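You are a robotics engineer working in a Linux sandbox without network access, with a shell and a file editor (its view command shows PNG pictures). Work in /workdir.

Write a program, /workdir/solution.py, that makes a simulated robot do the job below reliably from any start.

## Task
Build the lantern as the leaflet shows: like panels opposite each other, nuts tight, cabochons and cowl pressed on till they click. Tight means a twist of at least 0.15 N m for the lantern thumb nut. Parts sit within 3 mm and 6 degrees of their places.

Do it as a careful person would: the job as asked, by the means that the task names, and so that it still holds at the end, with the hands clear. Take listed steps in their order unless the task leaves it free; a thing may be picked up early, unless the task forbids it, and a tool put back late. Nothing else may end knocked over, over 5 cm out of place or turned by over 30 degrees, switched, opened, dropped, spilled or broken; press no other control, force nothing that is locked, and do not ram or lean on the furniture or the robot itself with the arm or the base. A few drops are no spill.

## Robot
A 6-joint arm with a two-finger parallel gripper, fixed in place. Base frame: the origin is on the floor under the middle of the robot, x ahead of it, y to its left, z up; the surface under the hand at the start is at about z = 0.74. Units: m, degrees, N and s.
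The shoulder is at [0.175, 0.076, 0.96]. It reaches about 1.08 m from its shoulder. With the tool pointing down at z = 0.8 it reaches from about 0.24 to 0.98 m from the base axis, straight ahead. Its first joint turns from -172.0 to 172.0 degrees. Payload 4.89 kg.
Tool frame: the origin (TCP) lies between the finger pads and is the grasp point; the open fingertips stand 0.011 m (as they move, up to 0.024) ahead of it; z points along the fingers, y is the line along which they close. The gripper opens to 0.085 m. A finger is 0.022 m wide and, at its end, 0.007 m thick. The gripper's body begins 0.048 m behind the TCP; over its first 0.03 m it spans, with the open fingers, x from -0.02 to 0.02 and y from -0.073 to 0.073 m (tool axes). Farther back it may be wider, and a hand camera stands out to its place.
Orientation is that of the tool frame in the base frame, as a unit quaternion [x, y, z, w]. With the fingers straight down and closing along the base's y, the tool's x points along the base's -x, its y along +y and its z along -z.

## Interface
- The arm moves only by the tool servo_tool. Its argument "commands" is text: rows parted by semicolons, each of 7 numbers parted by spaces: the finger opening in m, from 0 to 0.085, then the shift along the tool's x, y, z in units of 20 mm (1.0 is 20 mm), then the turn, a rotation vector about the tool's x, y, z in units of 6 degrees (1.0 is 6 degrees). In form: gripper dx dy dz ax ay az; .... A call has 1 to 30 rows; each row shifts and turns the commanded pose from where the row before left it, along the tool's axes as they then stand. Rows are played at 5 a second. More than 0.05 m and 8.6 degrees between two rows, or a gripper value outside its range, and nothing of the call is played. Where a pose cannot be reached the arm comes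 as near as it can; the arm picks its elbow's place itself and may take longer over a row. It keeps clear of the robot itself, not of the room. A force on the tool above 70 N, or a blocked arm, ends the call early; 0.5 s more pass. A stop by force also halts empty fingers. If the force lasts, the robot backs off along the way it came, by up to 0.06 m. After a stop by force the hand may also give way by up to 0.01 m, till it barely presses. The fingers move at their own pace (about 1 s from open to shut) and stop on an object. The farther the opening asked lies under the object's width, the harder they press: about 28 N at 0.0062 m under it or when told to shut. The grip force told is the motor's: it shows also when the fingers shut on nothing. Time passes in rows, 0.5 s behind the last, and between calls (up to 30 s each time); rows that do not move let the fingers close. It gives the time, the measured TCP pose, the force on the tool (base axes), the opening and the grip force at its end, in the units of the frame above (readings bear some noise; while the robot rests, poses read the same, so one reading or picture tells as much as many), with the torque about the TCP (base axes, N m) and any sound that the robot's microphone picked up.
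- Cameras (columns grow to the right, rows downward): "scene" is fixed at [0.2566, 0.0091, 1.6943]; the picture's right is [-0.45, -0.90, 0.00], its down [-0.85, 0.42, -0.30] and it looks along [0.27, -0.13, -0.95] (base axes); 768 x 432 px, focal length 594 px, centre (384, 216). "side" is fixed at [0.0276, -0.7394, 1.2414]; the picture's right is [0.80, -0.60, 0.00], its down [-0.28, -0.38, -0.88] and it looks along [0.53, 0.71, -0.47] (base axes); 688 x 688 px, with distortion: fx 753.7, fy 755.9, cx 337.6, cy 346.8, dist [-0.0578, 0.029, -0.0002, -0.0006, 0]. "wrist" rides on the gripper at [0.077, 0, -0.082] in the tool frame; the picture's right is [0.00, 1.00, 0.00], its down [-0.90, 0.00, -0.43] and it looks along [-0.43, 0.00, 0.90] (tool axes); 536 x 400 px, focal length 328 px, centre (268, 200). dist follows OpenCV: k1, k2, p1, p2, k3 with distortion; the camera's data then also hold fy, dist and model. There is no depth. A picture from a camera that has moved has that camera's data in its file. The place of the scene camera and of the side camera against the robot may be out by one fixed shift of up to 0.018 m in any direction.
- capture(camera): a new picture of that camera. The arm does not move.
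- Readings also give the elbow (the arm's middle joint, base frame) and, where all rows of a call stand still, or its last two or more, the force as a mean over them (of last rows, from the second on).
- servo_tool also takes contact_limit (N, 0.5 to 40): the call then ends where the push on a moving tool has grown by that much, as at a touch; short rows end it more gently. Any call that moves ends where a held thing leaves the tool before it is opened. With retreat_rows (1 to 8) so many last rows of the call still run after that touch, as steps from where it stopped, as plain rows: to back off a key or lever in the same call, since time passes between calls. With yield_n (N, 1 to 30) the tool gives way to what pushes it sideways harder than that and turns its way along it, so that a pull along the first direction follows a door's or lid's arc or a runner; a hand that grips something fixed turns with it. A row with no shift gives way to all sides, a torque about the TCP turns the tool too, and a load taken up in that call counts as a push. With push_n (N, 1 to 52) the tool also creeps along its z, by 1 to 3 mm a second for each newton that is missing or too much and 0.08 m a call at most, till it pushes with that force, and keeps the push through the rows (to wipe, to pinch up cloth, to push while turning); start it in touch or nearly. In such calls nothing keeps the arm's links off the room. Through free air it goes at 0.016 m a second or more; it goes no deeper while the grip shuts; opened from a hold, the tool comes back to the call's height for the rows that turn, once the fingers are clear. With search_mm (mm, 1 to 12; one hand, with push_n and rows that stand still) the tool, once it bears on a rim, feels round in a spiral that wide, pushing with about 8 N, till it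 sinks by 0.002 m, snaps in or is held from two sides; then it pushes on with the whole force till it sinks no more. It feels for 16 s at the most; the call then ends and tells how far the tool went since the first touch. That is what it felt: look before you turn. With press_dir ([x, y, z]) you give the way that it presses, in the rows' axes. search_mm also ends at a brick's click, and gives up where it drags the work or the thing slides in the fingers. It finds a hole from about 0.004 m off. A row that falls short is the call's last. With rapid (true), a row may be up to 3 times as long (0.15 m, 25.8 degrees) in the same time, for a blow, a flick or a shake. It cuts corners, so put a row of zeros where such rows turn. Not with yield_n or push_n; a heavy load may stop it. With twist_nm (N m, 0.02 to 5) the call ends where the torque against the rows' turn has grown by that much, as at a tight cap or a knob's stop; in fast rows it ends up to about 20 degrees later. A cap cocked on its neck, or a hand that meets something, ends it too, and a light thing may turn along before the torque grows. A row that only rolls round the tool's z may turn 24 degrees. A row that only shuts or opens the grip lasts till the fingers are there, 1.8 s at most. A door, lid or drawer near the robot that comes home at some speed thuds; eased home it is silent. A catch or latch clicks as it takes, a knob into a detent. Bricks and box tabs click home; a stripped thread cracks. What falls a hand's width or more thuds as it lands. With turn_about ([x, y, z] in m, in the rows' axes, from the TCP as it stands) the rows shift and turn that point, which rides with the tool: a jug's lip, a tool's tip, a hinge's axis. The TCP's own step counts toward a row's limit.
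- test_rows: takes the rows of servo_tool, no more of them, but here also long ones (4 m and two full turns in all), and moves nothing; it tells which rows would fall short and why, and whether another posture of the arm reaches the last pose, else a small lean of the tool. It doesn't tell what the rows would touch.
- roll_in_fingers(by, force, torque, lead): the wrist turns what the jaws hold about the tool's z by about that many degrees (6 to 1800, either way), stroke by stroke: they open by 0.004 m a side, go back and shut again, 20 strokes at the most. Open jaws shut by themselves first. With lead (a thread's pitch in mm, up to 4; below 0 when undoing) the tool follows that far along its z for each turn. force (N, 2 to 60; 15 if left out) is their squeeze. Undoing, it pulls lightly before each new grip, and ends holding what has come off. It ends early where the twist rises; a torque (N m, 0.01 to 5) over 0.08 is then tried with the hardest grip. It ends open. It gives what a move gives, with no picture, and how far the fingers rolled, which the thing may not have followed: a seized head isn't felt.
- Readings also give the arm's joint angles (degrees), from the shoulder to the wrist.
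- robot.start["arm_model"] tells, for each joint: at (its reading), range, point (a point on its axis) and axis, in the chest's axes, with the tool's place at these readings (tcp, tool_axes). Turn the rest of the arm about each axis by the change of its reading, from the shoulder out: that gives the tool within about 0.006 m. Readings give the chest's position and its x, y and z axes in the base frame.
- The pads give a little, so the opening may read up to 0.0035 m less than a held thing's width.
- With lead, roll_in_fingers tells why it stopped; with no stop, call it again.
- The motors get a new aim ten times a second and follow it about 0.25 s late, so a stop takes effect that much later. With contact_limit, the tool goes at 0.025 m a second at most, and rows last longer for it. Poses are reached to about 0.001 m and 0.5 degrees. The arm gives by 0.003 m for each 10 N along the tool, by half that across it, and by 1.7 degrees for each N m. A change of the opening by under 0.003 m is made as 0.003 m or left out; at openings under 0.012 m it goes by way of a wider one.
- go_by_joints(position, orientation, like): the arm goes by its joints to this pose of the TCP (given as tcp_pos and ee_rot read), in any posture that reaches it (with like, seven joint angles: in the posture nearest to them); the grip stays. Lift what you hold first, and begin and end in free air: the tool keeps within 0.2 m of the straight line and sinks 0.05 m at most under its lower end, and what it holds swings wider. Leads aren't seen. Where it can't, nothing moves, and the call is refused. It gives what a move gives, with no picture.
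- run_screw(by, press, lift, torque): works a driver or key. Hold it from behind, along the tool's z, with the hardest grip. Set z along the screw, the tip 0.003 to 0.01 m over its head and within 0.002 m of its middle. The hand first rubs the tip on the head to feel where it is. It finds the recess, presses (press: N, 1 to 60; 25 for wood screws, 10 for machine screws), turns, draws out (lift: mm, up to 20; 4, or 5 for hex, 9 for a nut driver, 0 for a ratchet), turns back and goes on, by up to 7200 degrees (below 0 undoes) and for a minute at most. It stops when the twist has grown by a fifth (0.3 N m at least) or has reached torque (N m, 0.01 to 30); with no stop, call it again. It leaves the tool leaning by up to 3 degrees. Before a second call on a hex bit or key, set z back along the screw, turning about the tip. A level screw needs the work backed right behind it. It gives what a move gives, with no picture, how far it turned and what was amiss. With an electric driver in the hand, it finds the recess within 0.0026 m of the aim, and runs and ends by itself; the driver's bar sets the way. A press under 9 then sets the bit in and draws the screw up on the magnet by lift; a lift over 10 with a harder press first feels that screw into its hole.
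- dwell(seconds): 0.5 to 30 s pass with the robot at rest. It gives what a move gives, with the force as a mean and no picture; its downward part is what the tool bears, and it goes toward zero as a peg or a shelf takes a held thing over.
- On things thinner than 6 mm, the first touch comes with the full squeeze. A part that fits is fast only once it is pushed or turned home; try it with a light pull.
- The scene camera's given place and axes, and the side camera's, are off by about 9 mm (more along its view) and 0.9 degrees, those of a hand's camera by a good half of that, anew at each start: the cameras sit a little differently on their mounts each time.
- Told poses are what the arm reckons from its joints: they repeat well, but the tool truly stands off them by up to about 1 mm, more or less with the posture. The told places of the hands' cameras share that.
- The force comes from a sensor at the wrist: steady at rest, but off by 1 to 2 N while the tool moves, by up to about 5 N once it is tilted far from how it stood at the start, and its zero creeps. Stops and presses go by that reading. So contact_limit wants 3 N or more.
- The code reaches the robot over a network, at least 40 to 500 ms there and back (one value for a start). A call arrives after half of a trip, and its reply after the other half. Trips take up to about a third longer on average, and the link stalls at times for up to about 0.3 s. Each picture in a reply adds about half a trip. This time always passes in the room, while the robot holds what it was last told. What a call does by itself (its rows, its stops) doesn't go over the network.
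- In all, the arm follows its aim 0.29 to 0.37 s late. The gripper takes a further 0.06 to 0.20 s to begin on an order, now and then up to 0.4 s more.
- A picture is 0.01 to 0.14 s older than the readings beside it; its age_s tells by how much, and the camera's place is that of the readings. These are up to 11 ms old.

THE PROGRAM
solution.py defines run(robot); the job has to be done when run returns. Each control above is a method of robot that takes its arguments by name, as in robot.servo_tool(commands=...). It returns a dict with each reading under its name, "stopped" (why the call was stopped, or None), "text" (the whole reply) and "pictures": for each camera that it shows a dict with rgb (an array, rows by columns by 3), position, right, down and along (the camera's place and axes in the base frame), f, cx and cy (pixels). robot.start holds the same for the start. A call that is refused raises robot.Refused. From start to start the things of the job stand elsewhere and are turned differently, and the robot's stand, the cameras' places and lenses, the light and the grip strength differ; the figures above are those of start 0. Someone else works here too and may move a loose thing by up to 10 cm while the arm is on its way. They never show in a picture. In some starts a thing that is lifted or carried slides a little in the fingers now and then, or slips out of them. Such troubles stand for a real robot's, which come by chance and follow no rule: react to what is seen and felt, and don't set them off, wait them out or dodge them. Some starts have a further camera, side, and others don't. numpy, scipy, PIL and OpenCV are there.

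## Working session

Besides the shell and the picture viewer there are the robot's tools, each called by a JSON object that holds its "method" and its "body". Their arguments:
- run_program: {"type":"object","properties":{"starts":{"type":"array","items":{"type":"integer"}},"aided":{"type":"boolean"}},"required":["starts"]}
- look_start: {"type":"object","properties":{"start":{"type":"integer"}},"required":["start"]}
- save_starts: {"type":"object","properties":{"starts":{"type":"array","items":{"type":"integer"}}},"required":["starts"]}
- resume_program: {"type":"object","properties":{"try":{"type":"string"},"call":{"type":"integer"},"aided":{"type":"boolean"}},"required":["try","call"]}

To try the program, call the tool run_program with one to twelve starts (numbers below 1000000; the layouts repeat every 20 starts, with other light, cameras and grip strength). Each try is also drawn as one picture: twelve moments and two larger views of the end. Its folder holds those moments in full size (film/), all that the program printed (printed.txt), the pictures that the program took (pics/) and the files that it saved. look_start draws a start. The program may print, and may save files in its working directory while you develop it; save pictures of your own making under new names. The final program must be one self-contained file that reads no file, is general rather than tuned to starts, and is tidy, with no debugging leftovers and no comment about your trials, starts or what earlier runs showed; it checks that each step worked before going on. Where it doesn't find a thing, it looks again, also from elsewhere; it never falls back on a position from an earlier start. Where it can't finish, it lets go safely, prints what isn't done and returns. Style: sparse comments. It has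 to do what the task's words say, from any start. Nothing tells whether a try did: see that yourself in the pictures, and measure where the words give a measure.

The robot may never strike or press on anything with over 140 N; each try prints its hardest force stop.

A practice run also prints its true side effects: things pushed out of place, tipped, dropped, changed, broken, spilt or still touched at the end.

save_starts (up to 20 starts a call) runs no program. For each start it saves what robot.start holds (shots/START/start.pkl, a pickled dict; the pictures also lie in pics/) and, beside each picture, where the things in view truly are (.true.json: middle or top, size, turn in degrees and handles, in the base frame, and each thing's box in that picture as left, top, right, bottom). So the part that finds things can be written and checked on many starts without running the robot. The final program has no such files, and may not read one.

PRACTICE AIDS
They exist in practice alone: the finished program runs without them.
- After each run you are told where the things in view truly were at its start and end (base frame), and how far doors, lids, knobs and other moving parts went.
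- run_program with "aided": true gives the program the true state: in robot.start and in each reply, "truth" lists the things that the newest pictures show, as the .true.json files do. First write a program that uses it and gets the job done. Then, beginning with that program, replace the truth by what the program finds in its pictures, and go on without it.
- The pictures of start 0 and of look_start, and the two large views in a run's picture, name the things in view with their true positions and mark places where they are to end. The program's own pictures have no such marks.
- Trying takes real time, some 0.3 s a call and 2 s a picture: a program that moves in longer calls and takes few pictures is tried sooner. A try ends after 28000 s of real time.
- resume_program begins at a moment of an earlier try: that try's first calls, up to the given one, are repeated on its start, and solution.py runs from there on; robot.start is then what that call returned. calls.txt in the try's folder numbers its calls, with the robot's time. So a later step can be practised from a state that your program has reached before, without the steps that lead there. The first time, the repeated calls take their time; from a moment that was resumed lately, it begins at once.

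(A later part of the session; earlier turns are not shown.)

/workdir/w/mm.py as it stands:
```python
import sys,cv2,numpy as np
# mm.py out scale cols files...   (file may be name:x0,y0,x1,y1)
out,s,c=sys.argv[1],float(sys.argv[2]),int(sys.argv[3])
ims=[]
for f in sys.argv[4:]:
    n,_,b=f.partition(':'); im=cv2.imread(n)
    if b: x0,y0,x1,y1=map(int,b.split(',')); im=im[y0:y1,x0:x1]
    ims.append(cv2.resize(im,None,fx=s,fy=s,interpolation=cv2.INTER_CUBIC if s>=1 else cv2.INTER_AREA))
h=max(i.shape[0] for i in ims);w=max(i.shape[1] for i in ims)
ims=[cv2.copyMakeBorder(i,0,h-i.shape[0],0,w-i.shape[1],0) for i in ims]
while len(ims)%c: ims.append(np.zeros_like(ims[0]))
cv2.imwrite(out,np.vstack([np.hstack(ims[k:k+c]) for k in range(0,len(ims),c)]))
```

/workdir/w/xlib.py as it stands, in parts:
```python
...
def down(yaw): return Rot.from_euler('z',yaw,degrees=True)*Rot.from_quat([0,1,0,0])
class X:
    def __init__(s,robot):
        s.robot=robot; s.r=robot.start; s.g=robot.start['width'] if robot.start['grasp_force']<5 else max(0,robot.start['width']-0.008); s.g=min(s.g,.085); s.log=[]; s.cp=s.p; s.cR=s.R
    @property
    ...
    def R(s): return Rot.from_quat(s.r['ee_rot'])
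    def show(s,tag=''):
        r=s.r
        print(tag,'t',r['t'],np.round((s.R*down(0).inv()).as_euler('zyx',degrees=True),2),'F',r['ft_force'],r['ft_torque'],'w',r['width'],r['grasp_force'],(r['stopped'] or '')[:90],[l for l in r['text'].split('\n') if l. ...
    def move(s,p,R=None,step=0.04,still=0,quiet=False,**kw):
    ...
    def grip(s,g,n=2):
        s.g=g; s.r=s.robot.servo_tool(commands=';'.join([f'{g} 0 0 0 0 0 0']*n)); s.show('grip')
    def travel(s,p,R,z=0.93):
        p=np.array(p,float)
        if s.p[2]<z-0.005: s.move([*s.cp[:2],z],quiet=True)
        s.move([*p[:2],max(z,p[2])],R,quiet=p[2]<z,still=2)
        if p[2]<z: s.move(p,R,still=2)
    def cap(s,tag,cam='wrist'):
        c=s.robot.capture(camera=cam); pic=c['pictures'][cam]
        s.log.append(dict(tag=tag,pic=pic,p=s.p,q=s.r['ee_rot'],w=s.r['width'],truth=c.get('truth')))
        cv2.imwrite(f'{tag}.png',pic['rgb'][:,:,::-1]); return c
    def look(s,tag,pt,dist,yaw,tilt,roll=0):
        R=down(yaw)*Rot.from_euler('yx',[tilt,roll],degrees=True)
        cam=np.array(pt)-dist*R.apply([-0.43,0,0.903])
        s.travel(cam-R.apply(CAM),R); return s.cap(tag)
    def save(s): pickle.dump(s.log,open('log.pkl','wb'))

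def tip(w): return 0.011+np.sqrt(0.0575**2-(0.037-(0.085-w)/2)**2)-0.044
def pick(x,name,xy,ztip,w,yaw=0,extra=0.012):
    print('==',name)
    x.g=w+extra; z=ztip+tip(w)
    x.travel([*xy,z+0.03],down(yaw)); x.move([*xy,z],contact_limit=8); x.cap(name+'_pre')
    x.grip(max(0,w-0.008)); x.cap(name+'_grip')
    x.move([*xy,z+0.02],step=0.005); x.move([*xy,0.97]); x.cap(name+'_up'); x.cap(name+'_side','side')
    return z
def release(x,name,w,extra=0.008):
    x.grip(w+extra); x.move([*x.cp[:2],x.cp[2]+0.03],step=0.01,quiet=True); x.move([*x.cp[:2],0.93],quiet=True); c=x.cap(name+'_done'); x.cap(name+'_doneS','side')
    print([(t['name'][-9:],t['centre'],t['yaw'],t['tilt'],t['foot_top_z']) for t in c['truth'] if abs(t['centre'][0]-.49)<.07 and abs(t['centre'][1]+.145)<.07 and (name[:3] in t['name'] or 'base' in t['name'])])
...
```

```bash
cd /workdir; ls runs; cut -c1-250 runs/006*/printed.txt | head -42; tail -1 runs/006*/calls.txt
```

```text
002_start0
003_start0
004_start0
005_start0
006_start0
== pan0
mv [0.4055 0.1724 0.8593] err [-0.6  0.   1.6] t 193.8 [90.  0. -0.] F [-0.6, 0.6, 0.1] [-0.11, -0.07, 0.0] w 0.0192 0.0  
mv [0.4055 0.1724 0.8293] err [0.1 0.4 0.6] t 196.0 [90.  0. -0.] F [-0.8, 0.5, 0.6] [-0.09, -0.09, 0.01] w 0.0192 0.0  
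grip t 198.4 [90.   -0.32 -0.  ] F [1.2, 0.5, 0.1] [-0.09, -0.32, 0.01] w 0.0012 20.6  
mv [0.4055 0.1724 0.8493] err [0.2 0.4 0.6] t 200.8 [90.  0. -0.] F [-0.4, 0.4, -1.3] [-0.09, -0.04, -0.02] w 0.0012 21.1  
mv [0.4055 0.1724 0.97  ] err [ 0.  -0.1  0.3] t 202.5 [90.  0. -0.] F [-0.6, 0.6, -1.0] [-0.1, -0.07, -0.01] w 0.0012 20.5  
mv [ 0.5354 -0.1452  0.9293] err [-0.4  0.  -0.4] t 208.4 [90.    0.    0.16] F [-0.7, 0.5, 0.1] [-0.08, -0.09, 0.0] w 0.0012 20.9  
mv [ 0.5354 -0.1452  0.9083] err [ 0.1 -0.2 -0.1] t 211.0 [90.    0.    0.16] F [-1.0, 0.5, -0.4] [-0.09, -0.13, 0.01] w 0.0012 20.9  
mv [ 0.5354 -0.1452  0.8343] err [ 0.2 -0.1  5.7] t 215.0 [90.  0. -0.] F [-1.2, 0.2, 1.2] [-0.06, -0.15, -0.01] w 0.0012 20.8 stopped in row 15: the force on the tool changed by as much as was asked; the commanded po 
grip t 216.8 [90.    0.    0.16] F [-1.0, 0.4, 0.2] [-0.08, -0.13, 0.0] w 0.0148 0.1  
[('tern base', [0.491, -0.146, 0.796], -90.0, 0, [0.74, 0.853]), ('ern panel', [0.536, -0.146, 0.795], -90.0, 0, [0.754, 0.837])]
== pan1
mv [0.4755 0.0584 0.8593] err [-0.5  0.5  0.4] t 225.2 [90.  0. -0.] F [-0.8, 0.6, 0.5] [-0.09, -0.1, 0.01] w 0.0189 0.1  
mv [0.4755 0.0584 0.8293] err [-0.2  0.3  0.7] t 227.3 [90.    0.16 -0.  ] F [-0.6, 0.4, 0.0] [-0.08, -0.07, 0.01] w 0.0189 0.0  
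grip t 229.7 [90.   -0.16 -0.  ] F [1.8, 0.8, 0.0] [-0.14, -0.2, 0.0] w 0.0012 21.7  
mv [0.4755 0.0584 0.8493] err [0.6 0.4 0.2] t 232.1 [90.  0. -0.] F [-0.9, 0.5, -0.8] [-0.09, -0.12, 0.0] w 0.0012 21.1  
mv [0.4755 0.0584 0.97  ] err [-0.1 -0.4  0.7] t 233.8 [90.    0.08 -0.08] F [-0.4, 0.8, -0.8] [-0.13, -0.05, -0.01] w 0.0012 20.7  
mv [ 0.4454 -0.1452  0.9293] err [-0.2  0.1 -0.3] t 239.0 [90.   -0.08  0.08] F [-0.7, 0.7, -0.4] [-0.12, -0.1, 0.01] w 0.0012 21.0  
mv [ 0.4454 -0.1452  0.9083] err [-0.2 -0.1 -0.2] t 241.6 [90.   -0.08  0.08] F [-0.7, 0.5, -0.1] [-0.08, -0.1, 0.01] w 0.0012 21.3  
mv [ 0.4454 -0.1452  0.8343] err [0.2 0.2 5.8] t 245.6 [90.    0.08 -0.08] F [-0.9, 0.6, 1.5] [-0.12, -0.09, 0.01] w 0.0012 21.8 stopped in row 15: the force on the tool changed by as much as was asked; the commanded po 
grip t 247.2 [90.    0.08  0.08] F [-0.9, 0.8, 0.2] [-0.13, -0.11, 0.01] w 0.0148 0.1  
[('tern base', [0.491, -0.146, 0.796], -90.0, 0, [0.74, 0.853]), ('ern panel', [0.536, -0.146, 0.795], -90.0, 0, [0.754, 0.837]), ('ern panel', [0.446, -0.146, 0.795], -90.0, 0, [0.754, 0.837])]
== pan2
mv [0.4055 0.0584 0.8593] err [-0.4  0.1  0.6] t 255.7 [90.    0.08 -0.08] F [-0.1, 0.7, 0.2] [-0.12, -0.01, 0.01] w 0.0189 0.0  
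mv [0.4055 0.0584 0.8293] err [0.1 0.  0.5] t 257.8 [90.    0.08 -0.08] F [-1.0, 0.8, 0.6] [-0.13, -0.14, 0.01] w 0.0189 0.1  
grip t 260.2 [90.   -0.16 -0.  ] F [0.3, 0.6, 0.5] [-0.13, -0.22, 0.01] w 0.0012 21.6  
mv [0.4055 0.0584 0.8493] err [-0.1  0.1  0.6] t 262.6 [90.    0.08 -0.08] F [-1.0, 0.4, -0.9] [-0.09, -0.13, -0.01] w 0.0012 21.8  
mv [0.4055 0.0584 0.97  ] err [0.2 0.1 0.1] t 264.4 [90.    0.08 -0.08] F [-1.0, 0.9, -1.5] [-0.14, -0.12, 0.0] w 0.0012 20.8  
mv [ 0.4904 -0.1002  0.9293] err [-0.3  0.3 -0.5] t 270.9 [0.11 0.   0.34] F [-0.8, 0.8, -0.4] [-0.13, -0.1, 0.01] w 0.0012 20.9  
mv [ 0.4904 -0.1002  0.9083] err [ 0.   0.1 -0.2] t 273.5 [0.11 0.   0.34] F [-0.3, 1.0, -0.3] [-0.18, -0.04, 0.0] w 0.0012 21.2  
mv [ 0.4904 -0.1002  0.8343] err [ 0.2 -0.3  5.6] t 277.5 [0.11 0.   0.46] F [-0.3, 1.4, 1.4] [-0.2, -0.06, 0.01] w 0.0012 21.1 stopped in row 15: the force on the tool changed by as much as was asked; the commanded po 
grip t 279.3 [0.11 0.   0.46] F [-0.6, 1.3, 0.5] [-0.22, -0.08, 0.01] w 0.0148 0.0  
[('tern base', [0.491, -0.146, 0.796], -90.0, 0, [0.74, 0.853]), ('ern panel', [0.536, -0.146, 0.795], -90.0, 0, [0.754, 0.837]), ('ern panel', [0.446, -0.146, 0.795], -90.0, 0, [0.754, 0.837]), ('ern panel', [0.491, -0.1, 0.795], -180.0, 0, [0.754, 
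== pan3
mv [0.4755 0.1724 0.8593] err [0.  0.4 0.1] t 288.8 [90.   -0.16 -0.  ] F [-0.7, 0.4, 0.1] [-0.09, -0.1, 0.0] w 0.0189 0.0  
mv [0.4755 0.1724 0.8293] err [0.1 0.2 0.3] t 291.0 [90.   -0.16 -0.  ] F [-0.8, 0.7, 0.0] [-0.12, -0.11, 0.0] w 0.0189 0.1  
grip t 293.4 [90.   -0.32 -0.  ] F [0.0, 0.8, -0.1] [-0.14, -0.19, -0.01] w 0.0012 21.1  
mv [0.4755 0.1724 0.8493] err [-0.2  0.3  0.5] t 295.8 [90.   -0.16 -0.  ] F [-1.3, 0.7, -1.5] [-0.1, -0.17, -0.01] w 0.0012 21.3  
mv [0.4755 0.1724 0.97  ] err [0.  0.4 0.4] t 297.6 [90.    0.    0.16] F [-0.8, 0.8, -1.9] [-0.12, -0.1, -0.01] w 0.0012 21.5  
mv [ 0.4904 -0.1902  0.9293] err [ 0.3  0.6 -0.8] t 304.1 [ 0.   -0.11  0.11] F [-0.3, 0.5, -0.9] [-0.1, -0.04, 0.01] w 0.0012 20.7  
mv [ 0.4904 -0.1902  0.9083] err [ 0.5  0.4 -0.9] t 306.7 [ 0.   -0.11  0.11] F [-0.3, 0.6, -0.4] [-0.12, -0.03, 0.02] w 0.0012 21.2  
mv [ 0.4904 -0.1902  0.8343] err [0.4 0.3 5.3] t 310.7 [ 0.   -0.11  0.11] F [-1.1, 1.2, 1.7] [-0.17, -0.12, 0.01] w 0.0012 21.1 stopped in row 15: the force on the tool changed by as much as was asked; the commanded po 
220 342.9 s capture
```

```bash
cd /workdir; cat w/xlib.py - > solution.py <<'E'
def run(robot):
    x=X(robot)
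    x.r=robot.dwell(seconds=0.5); x.cp=x.p; x.cR=down(0); x.g=0.03
    x.look('roofon',[*B,0.84],0.17,0,0)
    z=pick(x,'nut0',[.4271,-.3177],0.7585,0.024)
    t=B+[.045,.045]
    x.travel([*t,z+0.853-0.754+0.004],down(0),z=0.93); x.cap('nut0_over')
    x.move([*t,z+0.840-0.754],step=0.003,contact_limit=4)
    x.cap('nut0_on')
    for k in range(8):
        x.r=robot.roll_in_fingers(by=720,force=15,torque=0.2,lead=1.0); x.show('roll'); print(x.r['tcp_pos'])
        c=x.cap(f'nut0_r{k}'); print([(t['centre'],t['yaw'],t['tilt'],t['foot_top_z']) for t in c['truth'] if t['centre'][2]>.83 and 'nut' in t['name'] or 'base' in t['name']])
        if 'twist' in x.r['text'] and k>2: break
    x.cp=x.p; x.cR=x.R
    release(x,'nut0',0.024)
    z=pick(x,'cab0',[.3616,-.3617],0.7585,0.016)
    t=B+[.044,0]
    x.travel([*t,z+0.840-0.754+0.008],down(90),z=0.93); x.cap('cab0_over')
    x.move([*t,z+0.840-0.754-0.003],step=0.002,contact_limit=4)
    for f in (8,14,20):
        x.move(x.cp,still=4,push_n=f); print(x.r['tcp_pos'])
    release(x,'cab0',0.016)
    z=pick(x,'cowl',[.4194,-.4375],0.757,0.048)
    x.travel([*B,z+0.861-0.754+0.006],down(0),z=0.93); x.cap('cowl_over')
    x.move([*B,z+0.840-0.754],step=0.002,contact_limit=4)
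    for f in (8,14,20):
        x.move(x.cp,still=4,push_n=f); print(x.r['tcp_pos'])
    release(x,'cowl',0.048)
    x.save()
E
```

```text
(no output)
```

{"method": "resume_program", "body": {"try": "runs/006_start0", "call": 220, "aided": true}}

```text
start 0: the program ran to its end; ended at 627 s after 78 calls; force stops 0; side effects: none; picture: runs/007_start0/film.png
truly, at the start (base frame, m): lantern base middle [0.491, -0.146, 0.796], turned -90.0 degrees; grooved post middle [0.556, 0.196, 0.788], turned -90.0 degrees; grooved post middle [0.556, 0.142, 0.788], turned -90.0 degrees; grooved post middle [0.556, 0.088, 0.788], turned -90.0 degrees; grooved post middle [0.556, 0.034, 0.788], turned -90.0 degrees; brass lantern panel middle [0.406, 0.172, 0.785], turned -90.0 degrees; brass lantern panel middle [0.476, 0.058, 0.785], turned -90.0 degrees; copper lantern panel middle [0.406, 0.058, 0.785], turned -90.0 degrees; copper lantern panel middle [0.476, 0.172, 0.785], turned -90.0 degrees; candle cup middle [0.492, -0.438, 0.754], turned -90.0 degrees; tea light middle [0.554, -0.412, 0.762], turned 173.0 degrees; lantern roof middle [0.538, -0.312, 0.765], turned -90.0 degrees; lantern thumb nut middle [0.5, -0.03, 0.747], turned 95.0 degrees; resin cabochon middle [0.392, -0.307, 0.762], turned 124.0 degrees; lantern thumb nut middle [0.428, -0.318, 0.761], turned -90.0 degrees; resin cabochon middle [0.362, -0.362, 0.762], turned -90.0 degrees
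truly, at the end (base frame, m): lantern base middle [0.491, -0.145, 0.796], turned -90.0 degrees; grooved post middle [0.446, -0.19, 0.794], turned -90.0 degrees; grooved post middle [0.446, -0.1, 0.794], turned -90.0 degrees; grooved post middle [0.536, -0.19, 0.794], turned -90.0 degrees; brass lantern panel middle [0.536, -0.146, 0.795], turned -90.0 degrees; brass lantern panel middle [0.446, -0.146, 0.795], turned -90.0 degrees; copper lantern panel middle [0.49, -0.1, 0.795], turned -180.0 degrees; copper lantern panel middle [0.49, -0.19, 0.795], turned -180.0 degrees; candle cup middle [0.491, -0.145, 0.776], turned -90.0 degrees; tea light middle [0.491, -0.145, 0.786], turned 82.0 degrees; lantern roof middle [0.491, -0.145, 0.849], turned -90.0 degrees; lantern thumb nut middle [0.5, -0.03, 0.747], turned 95.0 degrees; resin cabochon middle [0.392, -0.307, 0.762], turned 124.0 degrees; lantern thumb nut middle [0.536, -0.1, 0.847], turned -114.0 degrees; resin cabochon middle [0.535, -0.145, 0.848], turned 0.0 degrees; lantern thumb nut middle [0.428, -0.372, 0.761], turned -90.0 degrees
.4] t 576.6 [90.    0.16 -0.  ] F [-0.7, 1.4, 0.2] [-0.21, -0.15, 0.01] w 0.016 21.4 stopped in row 6: the force on the tool changed by as much as was asked; the commanded pos 
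mv [ 0.5343 -0.1452  0.8703] err [-0.   0.1 -0.2] t 578.5 [90.  0. -0.] F [-2.1, 2.1, 7.3] [-0.2, -0.15, 0.01] w 0.016 20.8  
[0.5343, -0.1451, 0.8701]
mv [ 0.5343 -0.1451  0.8701] err [ 0.   0.  -0.1] t 580.5 [90.   -0.16 -0.16] F [-1.3, 2.2, 13.7] [-0.2, -0.15, 0.01] w 0.016 21.4  
[0.5343, -0.1451, 0.87]
mv [ 0.5343 -0.1451  0.87  ] err [ 0.2  0.1 -1.2] t 582.5 [90.  0. -0.] F [-4.9, 4.1, 18.9] [-0.23, -0.13, 0.01] w 0.016 21.1  ['heard: snap']
[0.5345, -0.145, 0.8688]
grip t 584.9 [90.   -0.16 -0.  ] F [1.9, 1.2, -1.1] [-0.18, -0.25, 0.01] w 0.0236 0.1  
[('tern base', [0.491, -0.145, 0.796], -90.0, 0, [0.74, 0.853]), (' cabochon', [0.535, -0.145, 0.848], 0.0, 0, [0.841, 0.856])]
== cowl
mv [ 0.4194 -0.4375  0.8084] err [ 0.9  0.  -2. ] t 596.5 [ 0.11 -0.34  0.11] F [-1.7, 1.2, -0.2] [-0.19, -0.27, 0.01] w 0.0597 0.1  
mv [ 0.4194 -0.4375  0.7784] err [ 0.4  0.1 -1.1] t 598.7 [ 0.11 -0.34  0.11] F [-1.3, 1.3, -0.6] [-0.2, -0.2, 0.01] w 0.0597 0.1  
grip t 601.7 [ 0.11 -0.34  0.11] F [-1.6, 1.5, -0.3] [-0.24, -0.24, 0.01] w 0.0479 27.7  
mv [ 0.4194 -0.4375  0.7984] err [ 0.5 -0.3 -1.3] t 604.1 [ 0.11 -0.34  0.11] F [-1.3, 1.2, -1.8] [-0.18, -0.2, 0.0] w 0.0479 26.9  
mv [ 0.4194 -0.4375  0.97  ] err [ 0.4 -0.1 -1.5] t 606.1 [0.11 0.   0.11] F [-1.2, 1.5, -1.9] [-0.23, -0.19, -0.01] w 0.0479 27.4  
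mv [ 0.4904 -0.1452  0.8914] err [-0.6 -0.5 -0. ] t 611.5 [0.11 0.   0.11] F [-1.1, 1.8, -0.9] [-0.27, -0.16, 0.02] w 0.0479 27.2  
mv [ 0.4904 -0.1452  0.8644] err [ 0.2 -0.2 15.1] t 614.5 [0.11 0.   0.11] F [-0.9, 1.7, 0.6] [-0.19, -0.15, 0.0] w 0.0479 27.4 stopped in row 9: the force on the tool changed by as much as was asked; the commanded pos 
mv [ 0.4903 -0.1453  0.8795] err [ 0.4 -0.2 -0.2] t 616.4 [ 0.11 -0.11  0.  ] F [-2.1, 2.4, 7.3] [-0.19, -0.17, 0.01] w 0.0479 27.4  
[0.4907, -0.1455, 0.8793]
mv [ 0.4907 -0.1455  0.8793] err [-0.3  0.4 -1.2] t 618.4 [ 0.11 -0.11  0.  ] F [-2.4, 5.8, 10.5] [-0.19, -0.2, 0.01] w 0.0479 27.6  ['heard: snap']
[0.4904, -0.1451, 0.8781]
mv [ 0.4904 -0.1451  0.8781] err [ 0.  -0.1 -0.2] t 620.4 [ 0.23 -0.23  0.23] F [-4.5, 7.2, 20.4] [-0.05, -0.19, 0.03] w 0.0479 27.3  
[0.4904, -0.1452, 0.8779]
grip t 622.8 [ 0.23 -0.23  0.23] F [-1.5, 1.1, 0.0] [-0.19, -0.22, 0.0] w 0.0564 0.1  
[('tern base', [0.491, -0.145, 0.796], -90.0, 0, [0.74, 0.853])]
```

```bash
cd /workdir; cut -c1-450 runs/007*/printed.txt | head -48; cd runs/007*; C=:130,130,410,400; python3 /workdir/w/mm.py /workdir/w/a.png 2 3 nut0_up.png$C nut0_on.png$C nut0_done.png$C cab0_up.png$C cab0_over.png$C cab0_done.png$C cowl_up.png$C cowl_over.png$C cowl_doneS.png:220,220,500,490
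```

```text
mv [ 0.4943 -0.1452  0.9115] err [-0.5 -0.3  0.8] t 347.4 [ 0.   -0.11 -0.  ] F [-1.3, 0.7, 0.0] [-0.12, -0.18, 0.01] w 0.0296 0.1  
== nut0
mv [ 0.4271 -0.3177  0.8126] err [ 0.1  0.  -0.6] t 354.2 [ 0.   -0.11  0.11] F [-0.8, 0.3, 0.4] [-0.05, -0.11, 0.01] w 0.0355 0.1  
mv [ 0.4271 -0.3177  0.7826] err [ 0.1  0.  -0.2] t 356.3 [ 0.   -0.11  0.11] F [-0.6, 0.4, 0.3] [-0.07, -0.07, 0.01] w 0.0355 0.1  
grip t 359.3 [ 0.   -0.11  0.11] F [-0.8, 0.7, 0.4] [-0.1, -0.09, 0.02] w 0.024 27.2  
mv [ 0.4271 -0.3177  0.8026] err [ 0.1  0.1 -0.4] t 361.7 [ 0.   -0.11  0.11] F [-1.0, 0.6, -1.3] [-0.11, -0.13, -0.01] w 0.024 27.3  
mv [ 0.4271 -0.3177  0.97  ] err [0.1 0.  0.1] t 363.6 [ 0.   -0.11  0.11] F [-0.6, 1.1, -1.1] [-0.16, -0.08, 0.01] w 0.024 26.8  
mv [ 0.5354 -0.1002  0.8856] err [-0.2  0.1  0.4] t 369.1 [ 0.   -0.11 -0.  ] F [-1.0, 1.0, -0.4] [-0.16, -0.13, 0.0] w 0.024 27.3  
mv [ 0.5354 -0.1002  0.8686] err [0.1 0.1 6. ] t 371.5 [ 0.   -0.11 -0.  ] F [-0.8, 1.0, 0.8] [-0.17, -0.07, 0.01] w 0.024 27.9 stopped in row 6: the force on the tool changed by as much as was asked; the commanded pos 
roll t 416.1 [-179.43   -0.23   -0.69] F [-1.1, 0.6, -0.2] [-0.12, -0.15, 0.01] w 0.036 0.2  ['fingers rolled: 720.0', 'strokes: 5']
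[0.5362, -0.0999, 0.8734]
[([0.491, -0.145, 0.796], -90.0, 0, [0.74, 0.853]), ([0.536, -0.1, 0.851], -89.0, 0, [0.844, 0.858])]
roll t 469.2 [-179.08   -0.     -0.34] F [-1.0, 1.2, -0.2] [-0.2, -0.14, 0.01] w 0.036 0.1  ['fingers rolled: 720.0', 'strokes: 5']
[0.5357, -0.1, 0.8714]
[([0.491, -0.145, 0.796], -90.0, 0, [0.74, 0.853]), ([0.536, -0.1, 0.849], -87.0, 0, [0.842, 0.856])]
roll t 523.1 [-178.85    0.46   -0.23] F [-1.1, 1.6, -0.6] [-0.25, -0.16, 0.01] w 0.036 0.0  ['fingers rolled: 720.0', 'strokes: 5']
[0.5358, -0.1, 0.8696]
[([0.491, -0.145, 0.796], -90.0, 0, [0.74, 0.853]), ([0.536, -0.1, 0.847], -87.0, 0, [0.84, 0.854])]
roll t 548.2 [-0.11  0.57 -0.23] F [-1.0, 1.2, -1.2] [-0.18, -0.15, 0.01] w 0.0364 0.1 the twist at the wrist rose to the torque asked for ['fingers rolled: 50.0', 'strokes: 2', 'stopped: the twist at the wrist rose to the torque asked for']
[0.5357, -0.1, 0.8697]
[([0.491, -0.145, 0.796], -90.0, 0, [0.74, 0.853]), ([0.536, -0.1, 0.847], -114.0, 0, [0.84, 0.854])]
grip t 550.2 [-0.11  0.57 -0.23] F [-0.9, 1.2, -1.2] [-0.19, -0.14, 0.02] w 0.0325 0.1  
[('tern base', [0.491, -0.145, 0.796], -90.0, 0, [0.74, 0.853]), ('thumb nut', [0.536, -0.1, 0.847], -114.0, 0, [0.84, 0.854])]
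== cab0
mv [ 0.3616 -0.3617  0.8129] err [ 0.2 -0.1  0.1] t 559.0 [ 0.    0.11 -0.  ] F [-1.2, 1.8, -0.8] [-0.26, -0.16, 0.02] w 0.0275 0.1  
mv [ 0.3616 -0.3617  0.7829] err [ 0.6 -0.3 -0.2] t 561.1 [ 0.    0.11 -0.  ] F [-1.6, 1.7, -0.5] [-0.26, -0.23, 0.01] w 0.0275 0.2  
grip t 563.3 [ 0.    0.11 -0.  ] F [-1.6, 1.5, 0.0] [-0.23, -0.24, 0.01] w 0.016 21.3  
mv [ 0.3616 -0.3617  0.8029] err [ 0.5 -0.1 -0.6] t 565.7 [ 0.    0.11 -0.  ] F [-1.2, 1.2, -1.1] [-0.19, -0.16, 0.0] w 0.016 21.0  
mv [ 0.3616 -0.3617  0.97  ] err [ 0.4  0.  -0.6] t 567.6 [ 0.    0.11 -0.  ] F [-1.4, 1.8, -1.7] [-0.27, -0.2, 0.0] w 0.016 21.3  
mv [ 0.5344 -0.1452  0.8769] err [-0.8  0.3 -0.1] t 574.0 [90.    0.16 -0.  ] F [-1.2, 1.8, 0.0] [-0.26, -0.18, 0.01] w 0.016 21.4  
mv [ 0.5344 -0.1452  0.8659] err [-0.4  0.3  4.4] t 576.6 [90.    0.16 -0.  ] F [-0.7, 1.4, 0.2] [-0.21, -0.15, 0.01] w 0.016 21.4 stopped in row 6: the force on the tool changed by as much as was asked; the commanded pos 
mv [ 0.5343 -0.1452  0.8703] err [-0.   0.1 -0.2] t 578.5 [90.  0. -0.] F [-2.1, 2.1, 7.3] [-0.2, -0.15, 0.01] w 0.016 20.8  
[0.5343, -0.1451, 0.8701]
mv [ 0.5343 -0.1451  0.8701] err [ 0.   0.  -0.1] t 580.5 [90.   -0.16 -0.16] F [-1.3, 2.2, 13.7] [-0.2, -0.15, 0.01] w 0.016 21.4  
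[0.5343, -0.1451, 0.87]
mv [ 0.5343 -0.1451  0.87  ] err [ 0.2  0.1 -1.2] t 582.5 [90.  0. -0.] F [-4.9, 4.1, 18.9] [-0.23, -0.13, 0.01] w 0.016 21.1  ['heard: snap']
[0.5345, -0.145, 0.8688]
grip t 584.9 [90.   -0.16 -0.  ] F [1.9, 1.2, -1.1] [-0.18, -0.25, 0.01] w 0.0236 0.1  
[('tern base', [0.491, -0.145, 0.796], -90.0, 0, [0.74, 0.853]), (' cabochon', [0.535, -0.145, 0.848], 0.0, 0, [0.841, 0.856])]
== cowl
mv [ 0.4194 -0.4375  0.8084] err [ 0.9  0.  -2. ] t 596.5 [ 0.11 -0.34  0.11] F [-1.7, 1.2, -0.2] [-0.19, -0.27, 0.01] w 0.0597 0.1  
mv [ 0.4194 -0.4375  0.7784] err [ 0.4  0.1 -1.1] t 598.7 [ 0.11 -0.34  0.11] F [-1.3, 1.3, -0.6] [-0.2, -0.2, 0.01] w 0.0597 0.1  
grip t 601.7 [ 0.11 -0.34  0.11] F [-1.6, 1.5, -0.3] [-0.24, -0.24, 0.01] w 0.0479 27.7  
mv [ 0.4194 -0.4375  0.7984] err [ 0.5 -0.3 -1.3] t 604.1 [ 0.11 -0.34  0.11] F [-1.3, 1.2, -1.8] [-0.18, -0.2, 0.0] w 0.0479 26.9  
mv [ 0.4194 -0.4375  0.97  ] err [ 0.4 -0.1 -1.5] t 606.1 [0.11 0.   0.11] F [-1.2, 1.5, -1.9] [-0.23, -0.19, -0.01] w 0.0479 27.4  
mv [ 0.4904 -0.1452  0.8914] err [-0.6 -0.5 -0. ] t 611.5 [0.11 0.   0.11] F [-1.1, 1.8, -0.9] [-0.27, -0.16, 0.02] w 0.0479 27.2  
mv [ 0.4904 -0.1452  0.8644] err [ 0.2 -0.2 15.1] t 614.5 [0.11 0.   0.11] F [-0.9, 1.7, 0.6] [-0.19, -0.15, 0.0] w 0.0479 27.4 stopped in row 9: the force on the tool changed by as much as was asked; the commanded pos 
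mv [ 0.4903 -0.1453  0.8795] err [ 0.4 -0.2 -0.2] t 616.4 [ 0.11 -0.11  0.  ] F [-2.1, 2.4, 7.3] [-0.19, -0.17, 0.01] w 0.0479 27.4  
```

View /workdir/w/a.png

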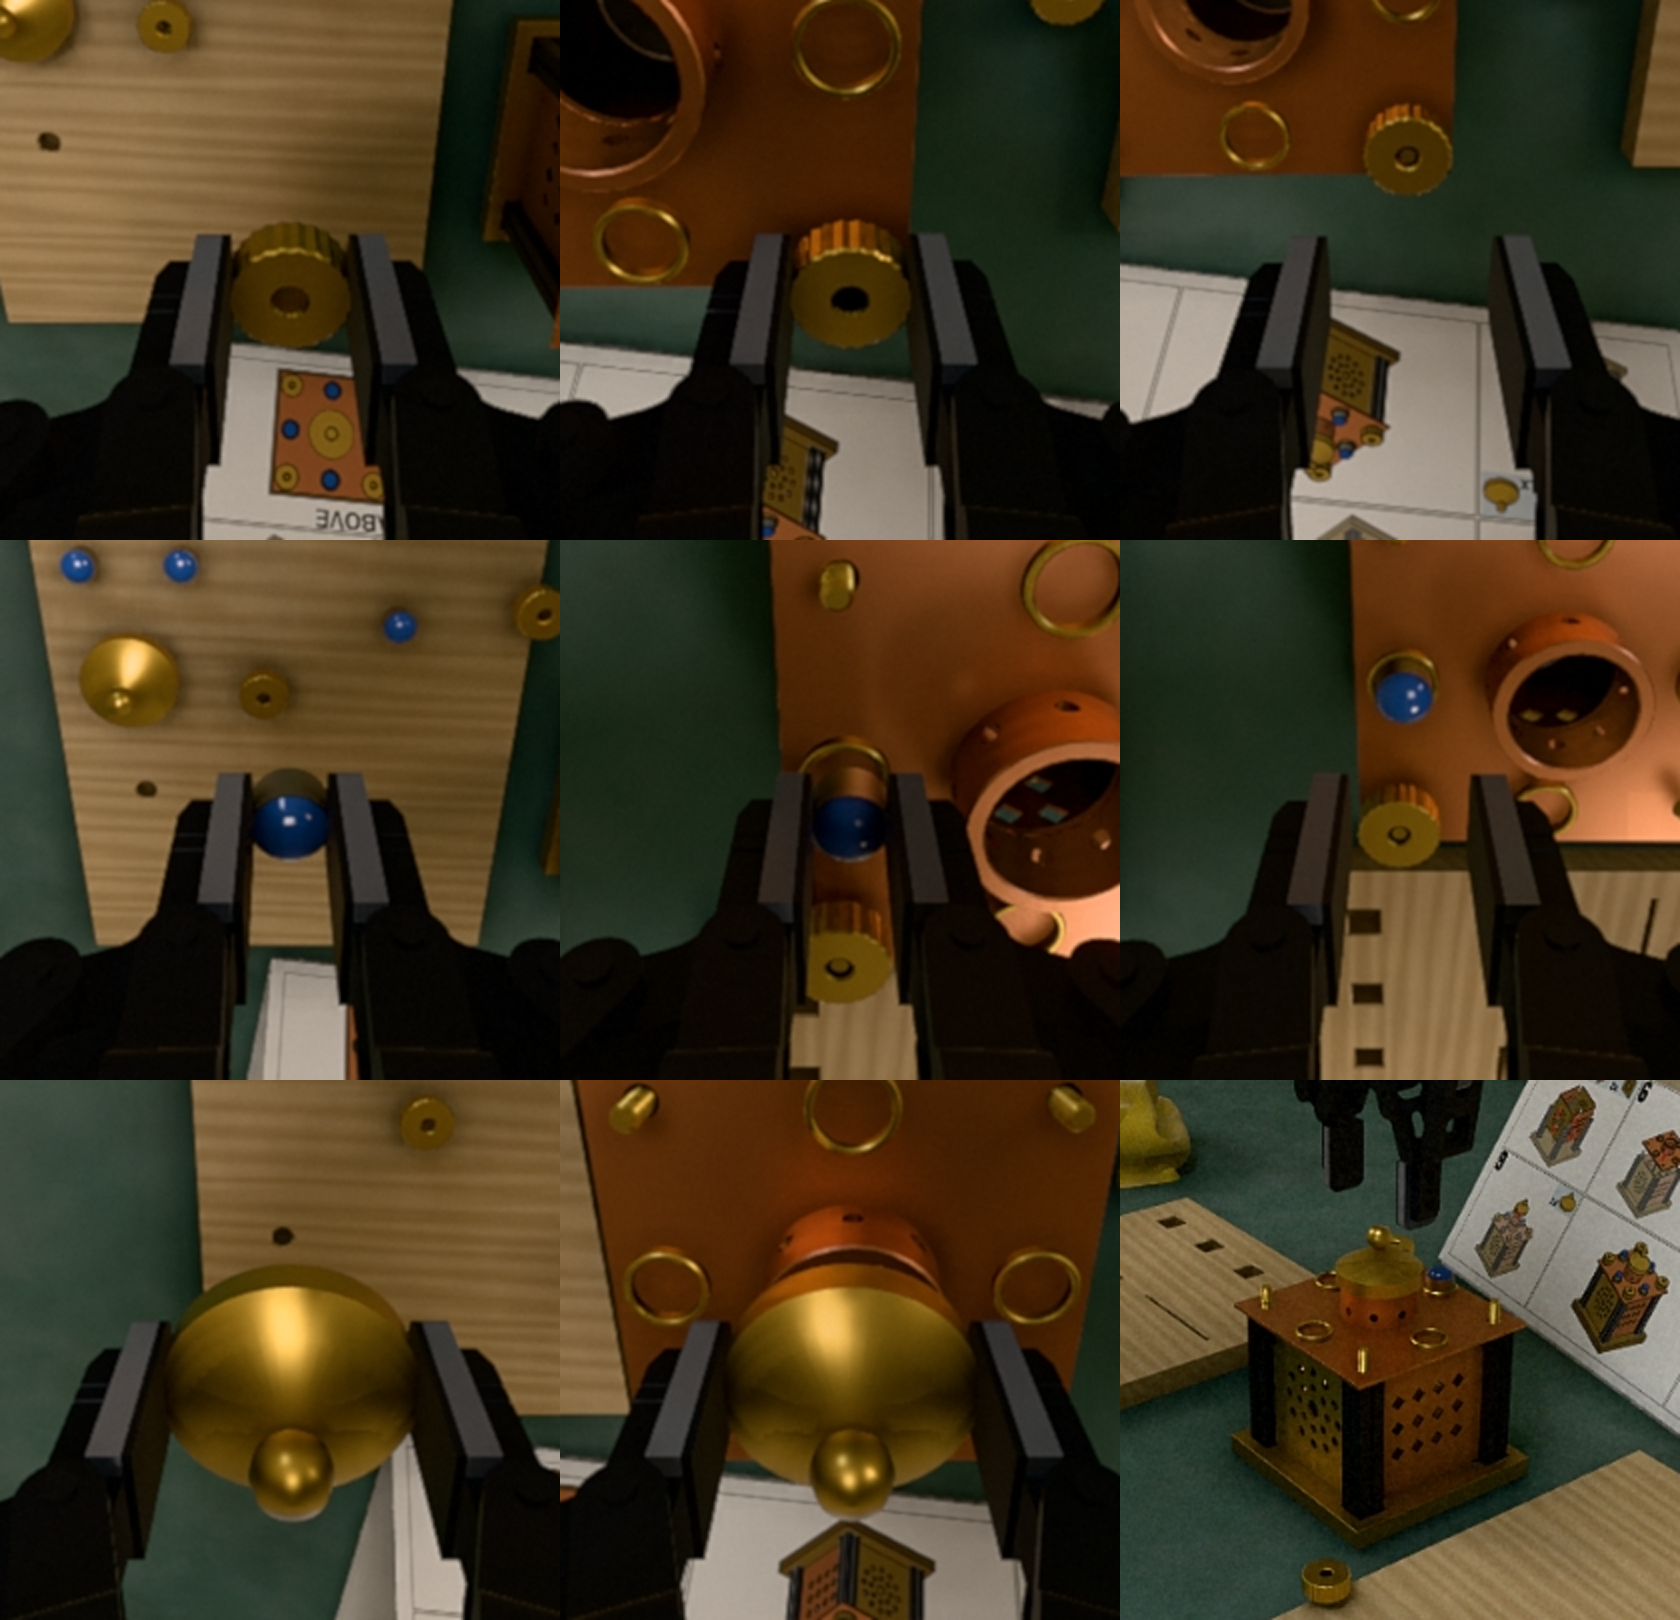

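```bash
cd /workdir; sed -i "s/cv2.imwrite(f'{tag}.png',pic\['rgb'\]\[:,:,::-1\]); return c/s.truth=c.get('truth'); return c/" w/xlib.py; cat w/xlib.py - > solution.py <<'E'
def run(robot):
    x=X(robot); x.show=lambda tag='': (print('   STOP',tag,x.r['stopped'][:80]) if x.r['stopped'] else None) or (print('   heard',x.r['t'],x.r['heard']) if x.r.get('heard') else None)
    x.cR=down(0)
    for k,y in enumerate((-0.45,-0.15,0.15)):
        x.travel([0.47,y,1.08],down(0),z=1.05); x.cap(f'svA{k}')
    for k,y in enumerate((0.15,-0.15,-0.45)):
        x.travel([0.64,y,1.08],down(0)*Rot.from_euler('y',25,degrees=True),z=1.05); x.cap(f'svB{k}')
    T0=robot.start['truth']; b=np.array(T0[0]['centre'])
    for k,(yaw,tilt,roll,d) in enumerate(((0,0,0,.30),(0,25,0,.25),(-90,0,0,.25),(90,10,0,.25),(0,-15,0,.28))):
        x.look(f'cal{k}',[b[0],b[1],0.78],d,yaw,tilt,roll)
    G={'cup':(.044,.0085),'light':(.038,.007),'post':(.016,.028),'panel':(.0012,.022),'roof':(.042,.016),'nut':(.024,.0095),'cabochon':(.016,.0105)}
    def near(t): 
        c=[u for u in x.truth if u['name']==t['name']]
        return min(c,key=lambda u:np.linalg.norm(np.subtract(u['centre'],t['centre']))) if c else None
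    def rel(t):
        c=[u for u in x.truth if u['name']==t['name']]
        if not c: return None
        u=min(c,key=lambda u:np.linalg.norm(u['centre']-x.p)); return [*np.round(x.R.inv().apply(u['centre']-x.p)*1000).astype(int).tolist(),u['yaw'],u['tilt'],x.r['width']]
    order=sorted(T0[1:],key=lambda t:list(G).index(t['name'].split()[-1]))
    for i,t in enumerate(order):
        k=t['name'].split()[-1]; w,dep=G[k]; tag=f'{k}{i}'
        if t['tilt']>10: continue
        yaw=(t['yaw']+90+45)%90-45 if k in('post','panel') else 0
        if k in('panel','light','cabochon','post'): yaw+=90
        x.g=w+0.014; z=t['foot_top_z'][1]-dep+tip(w)
        x.travel([*t['centre'][:2],z+0.06],down(yaw),z=0.92); x.cap(tag+'_hover'); u=near(t)
        if u and np.linalg.norm(np.subtract(u['centre'],t['centre']))>.003:
            print('MOVED',tag,x.r['t'],t['centre'],u['centre'],u['yaw'],u['tilt']); t=u;  z=t['foot_top_z'][1]-dep+tip(w); x.travel([*t['centre'][:2],z+0.06],down(yaw),z=0.92)
        xy=t['centre'][:2]
        x.move([*xy,z+0.03]); x.move([*xy,z],contact_limit=8); x.cap(tag+'_pre')
        x.grip(max(0,w-0.016)); x.cap(tag+'_grip'); r=[rel(t)]
        x.move([*xy,z+0.02],step=0.005); x.move([*xy,0.96]); x.cap(tag+'_up'); r+=[rel(t)]
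        x.travel([*b[:2],0.96],down(yaw),z=0.96); x.cap(tag+'_over'); r+=[rel(t)]
        x.travel([*xy,0.96],down(yaw),z=0.96); x.cap(tag+'_back'); r+=[rel(t)]
        bad=any(q is None or max(abs(np.subtract(q[:3],r[0][:3])))>1 or abs(q[4])>2 for q in r[1:]) if r[0] else False
        if bad: print('SLIP',tag,x.r['t'],r,x.r['grasp_force']); x.cap(tag+'_side','scene'); print('  ',near(t))
        x.move([*xy,z+0.02]); x.move([*xy,z-0.002],step=0.004,contact_limit=5) if 0 else x.move([*xy,z+0.0005],step=0.004,contact_limit=8)
        x.grip(w+0.012); x.move([*xy,z+0.04],step=0.01)
    x.cap('end','scene')
    for t in T0:
        u=near(t)
        if u and (np.linalg.norm(np.subtract(u['centre'],t['centre']))>.004 or u['tilt']>5): print('END',t['name'],t['centre'],u['centre'],u['yaw'],u['tilt'])
    x.save()
E
```

```text
(no output)
```

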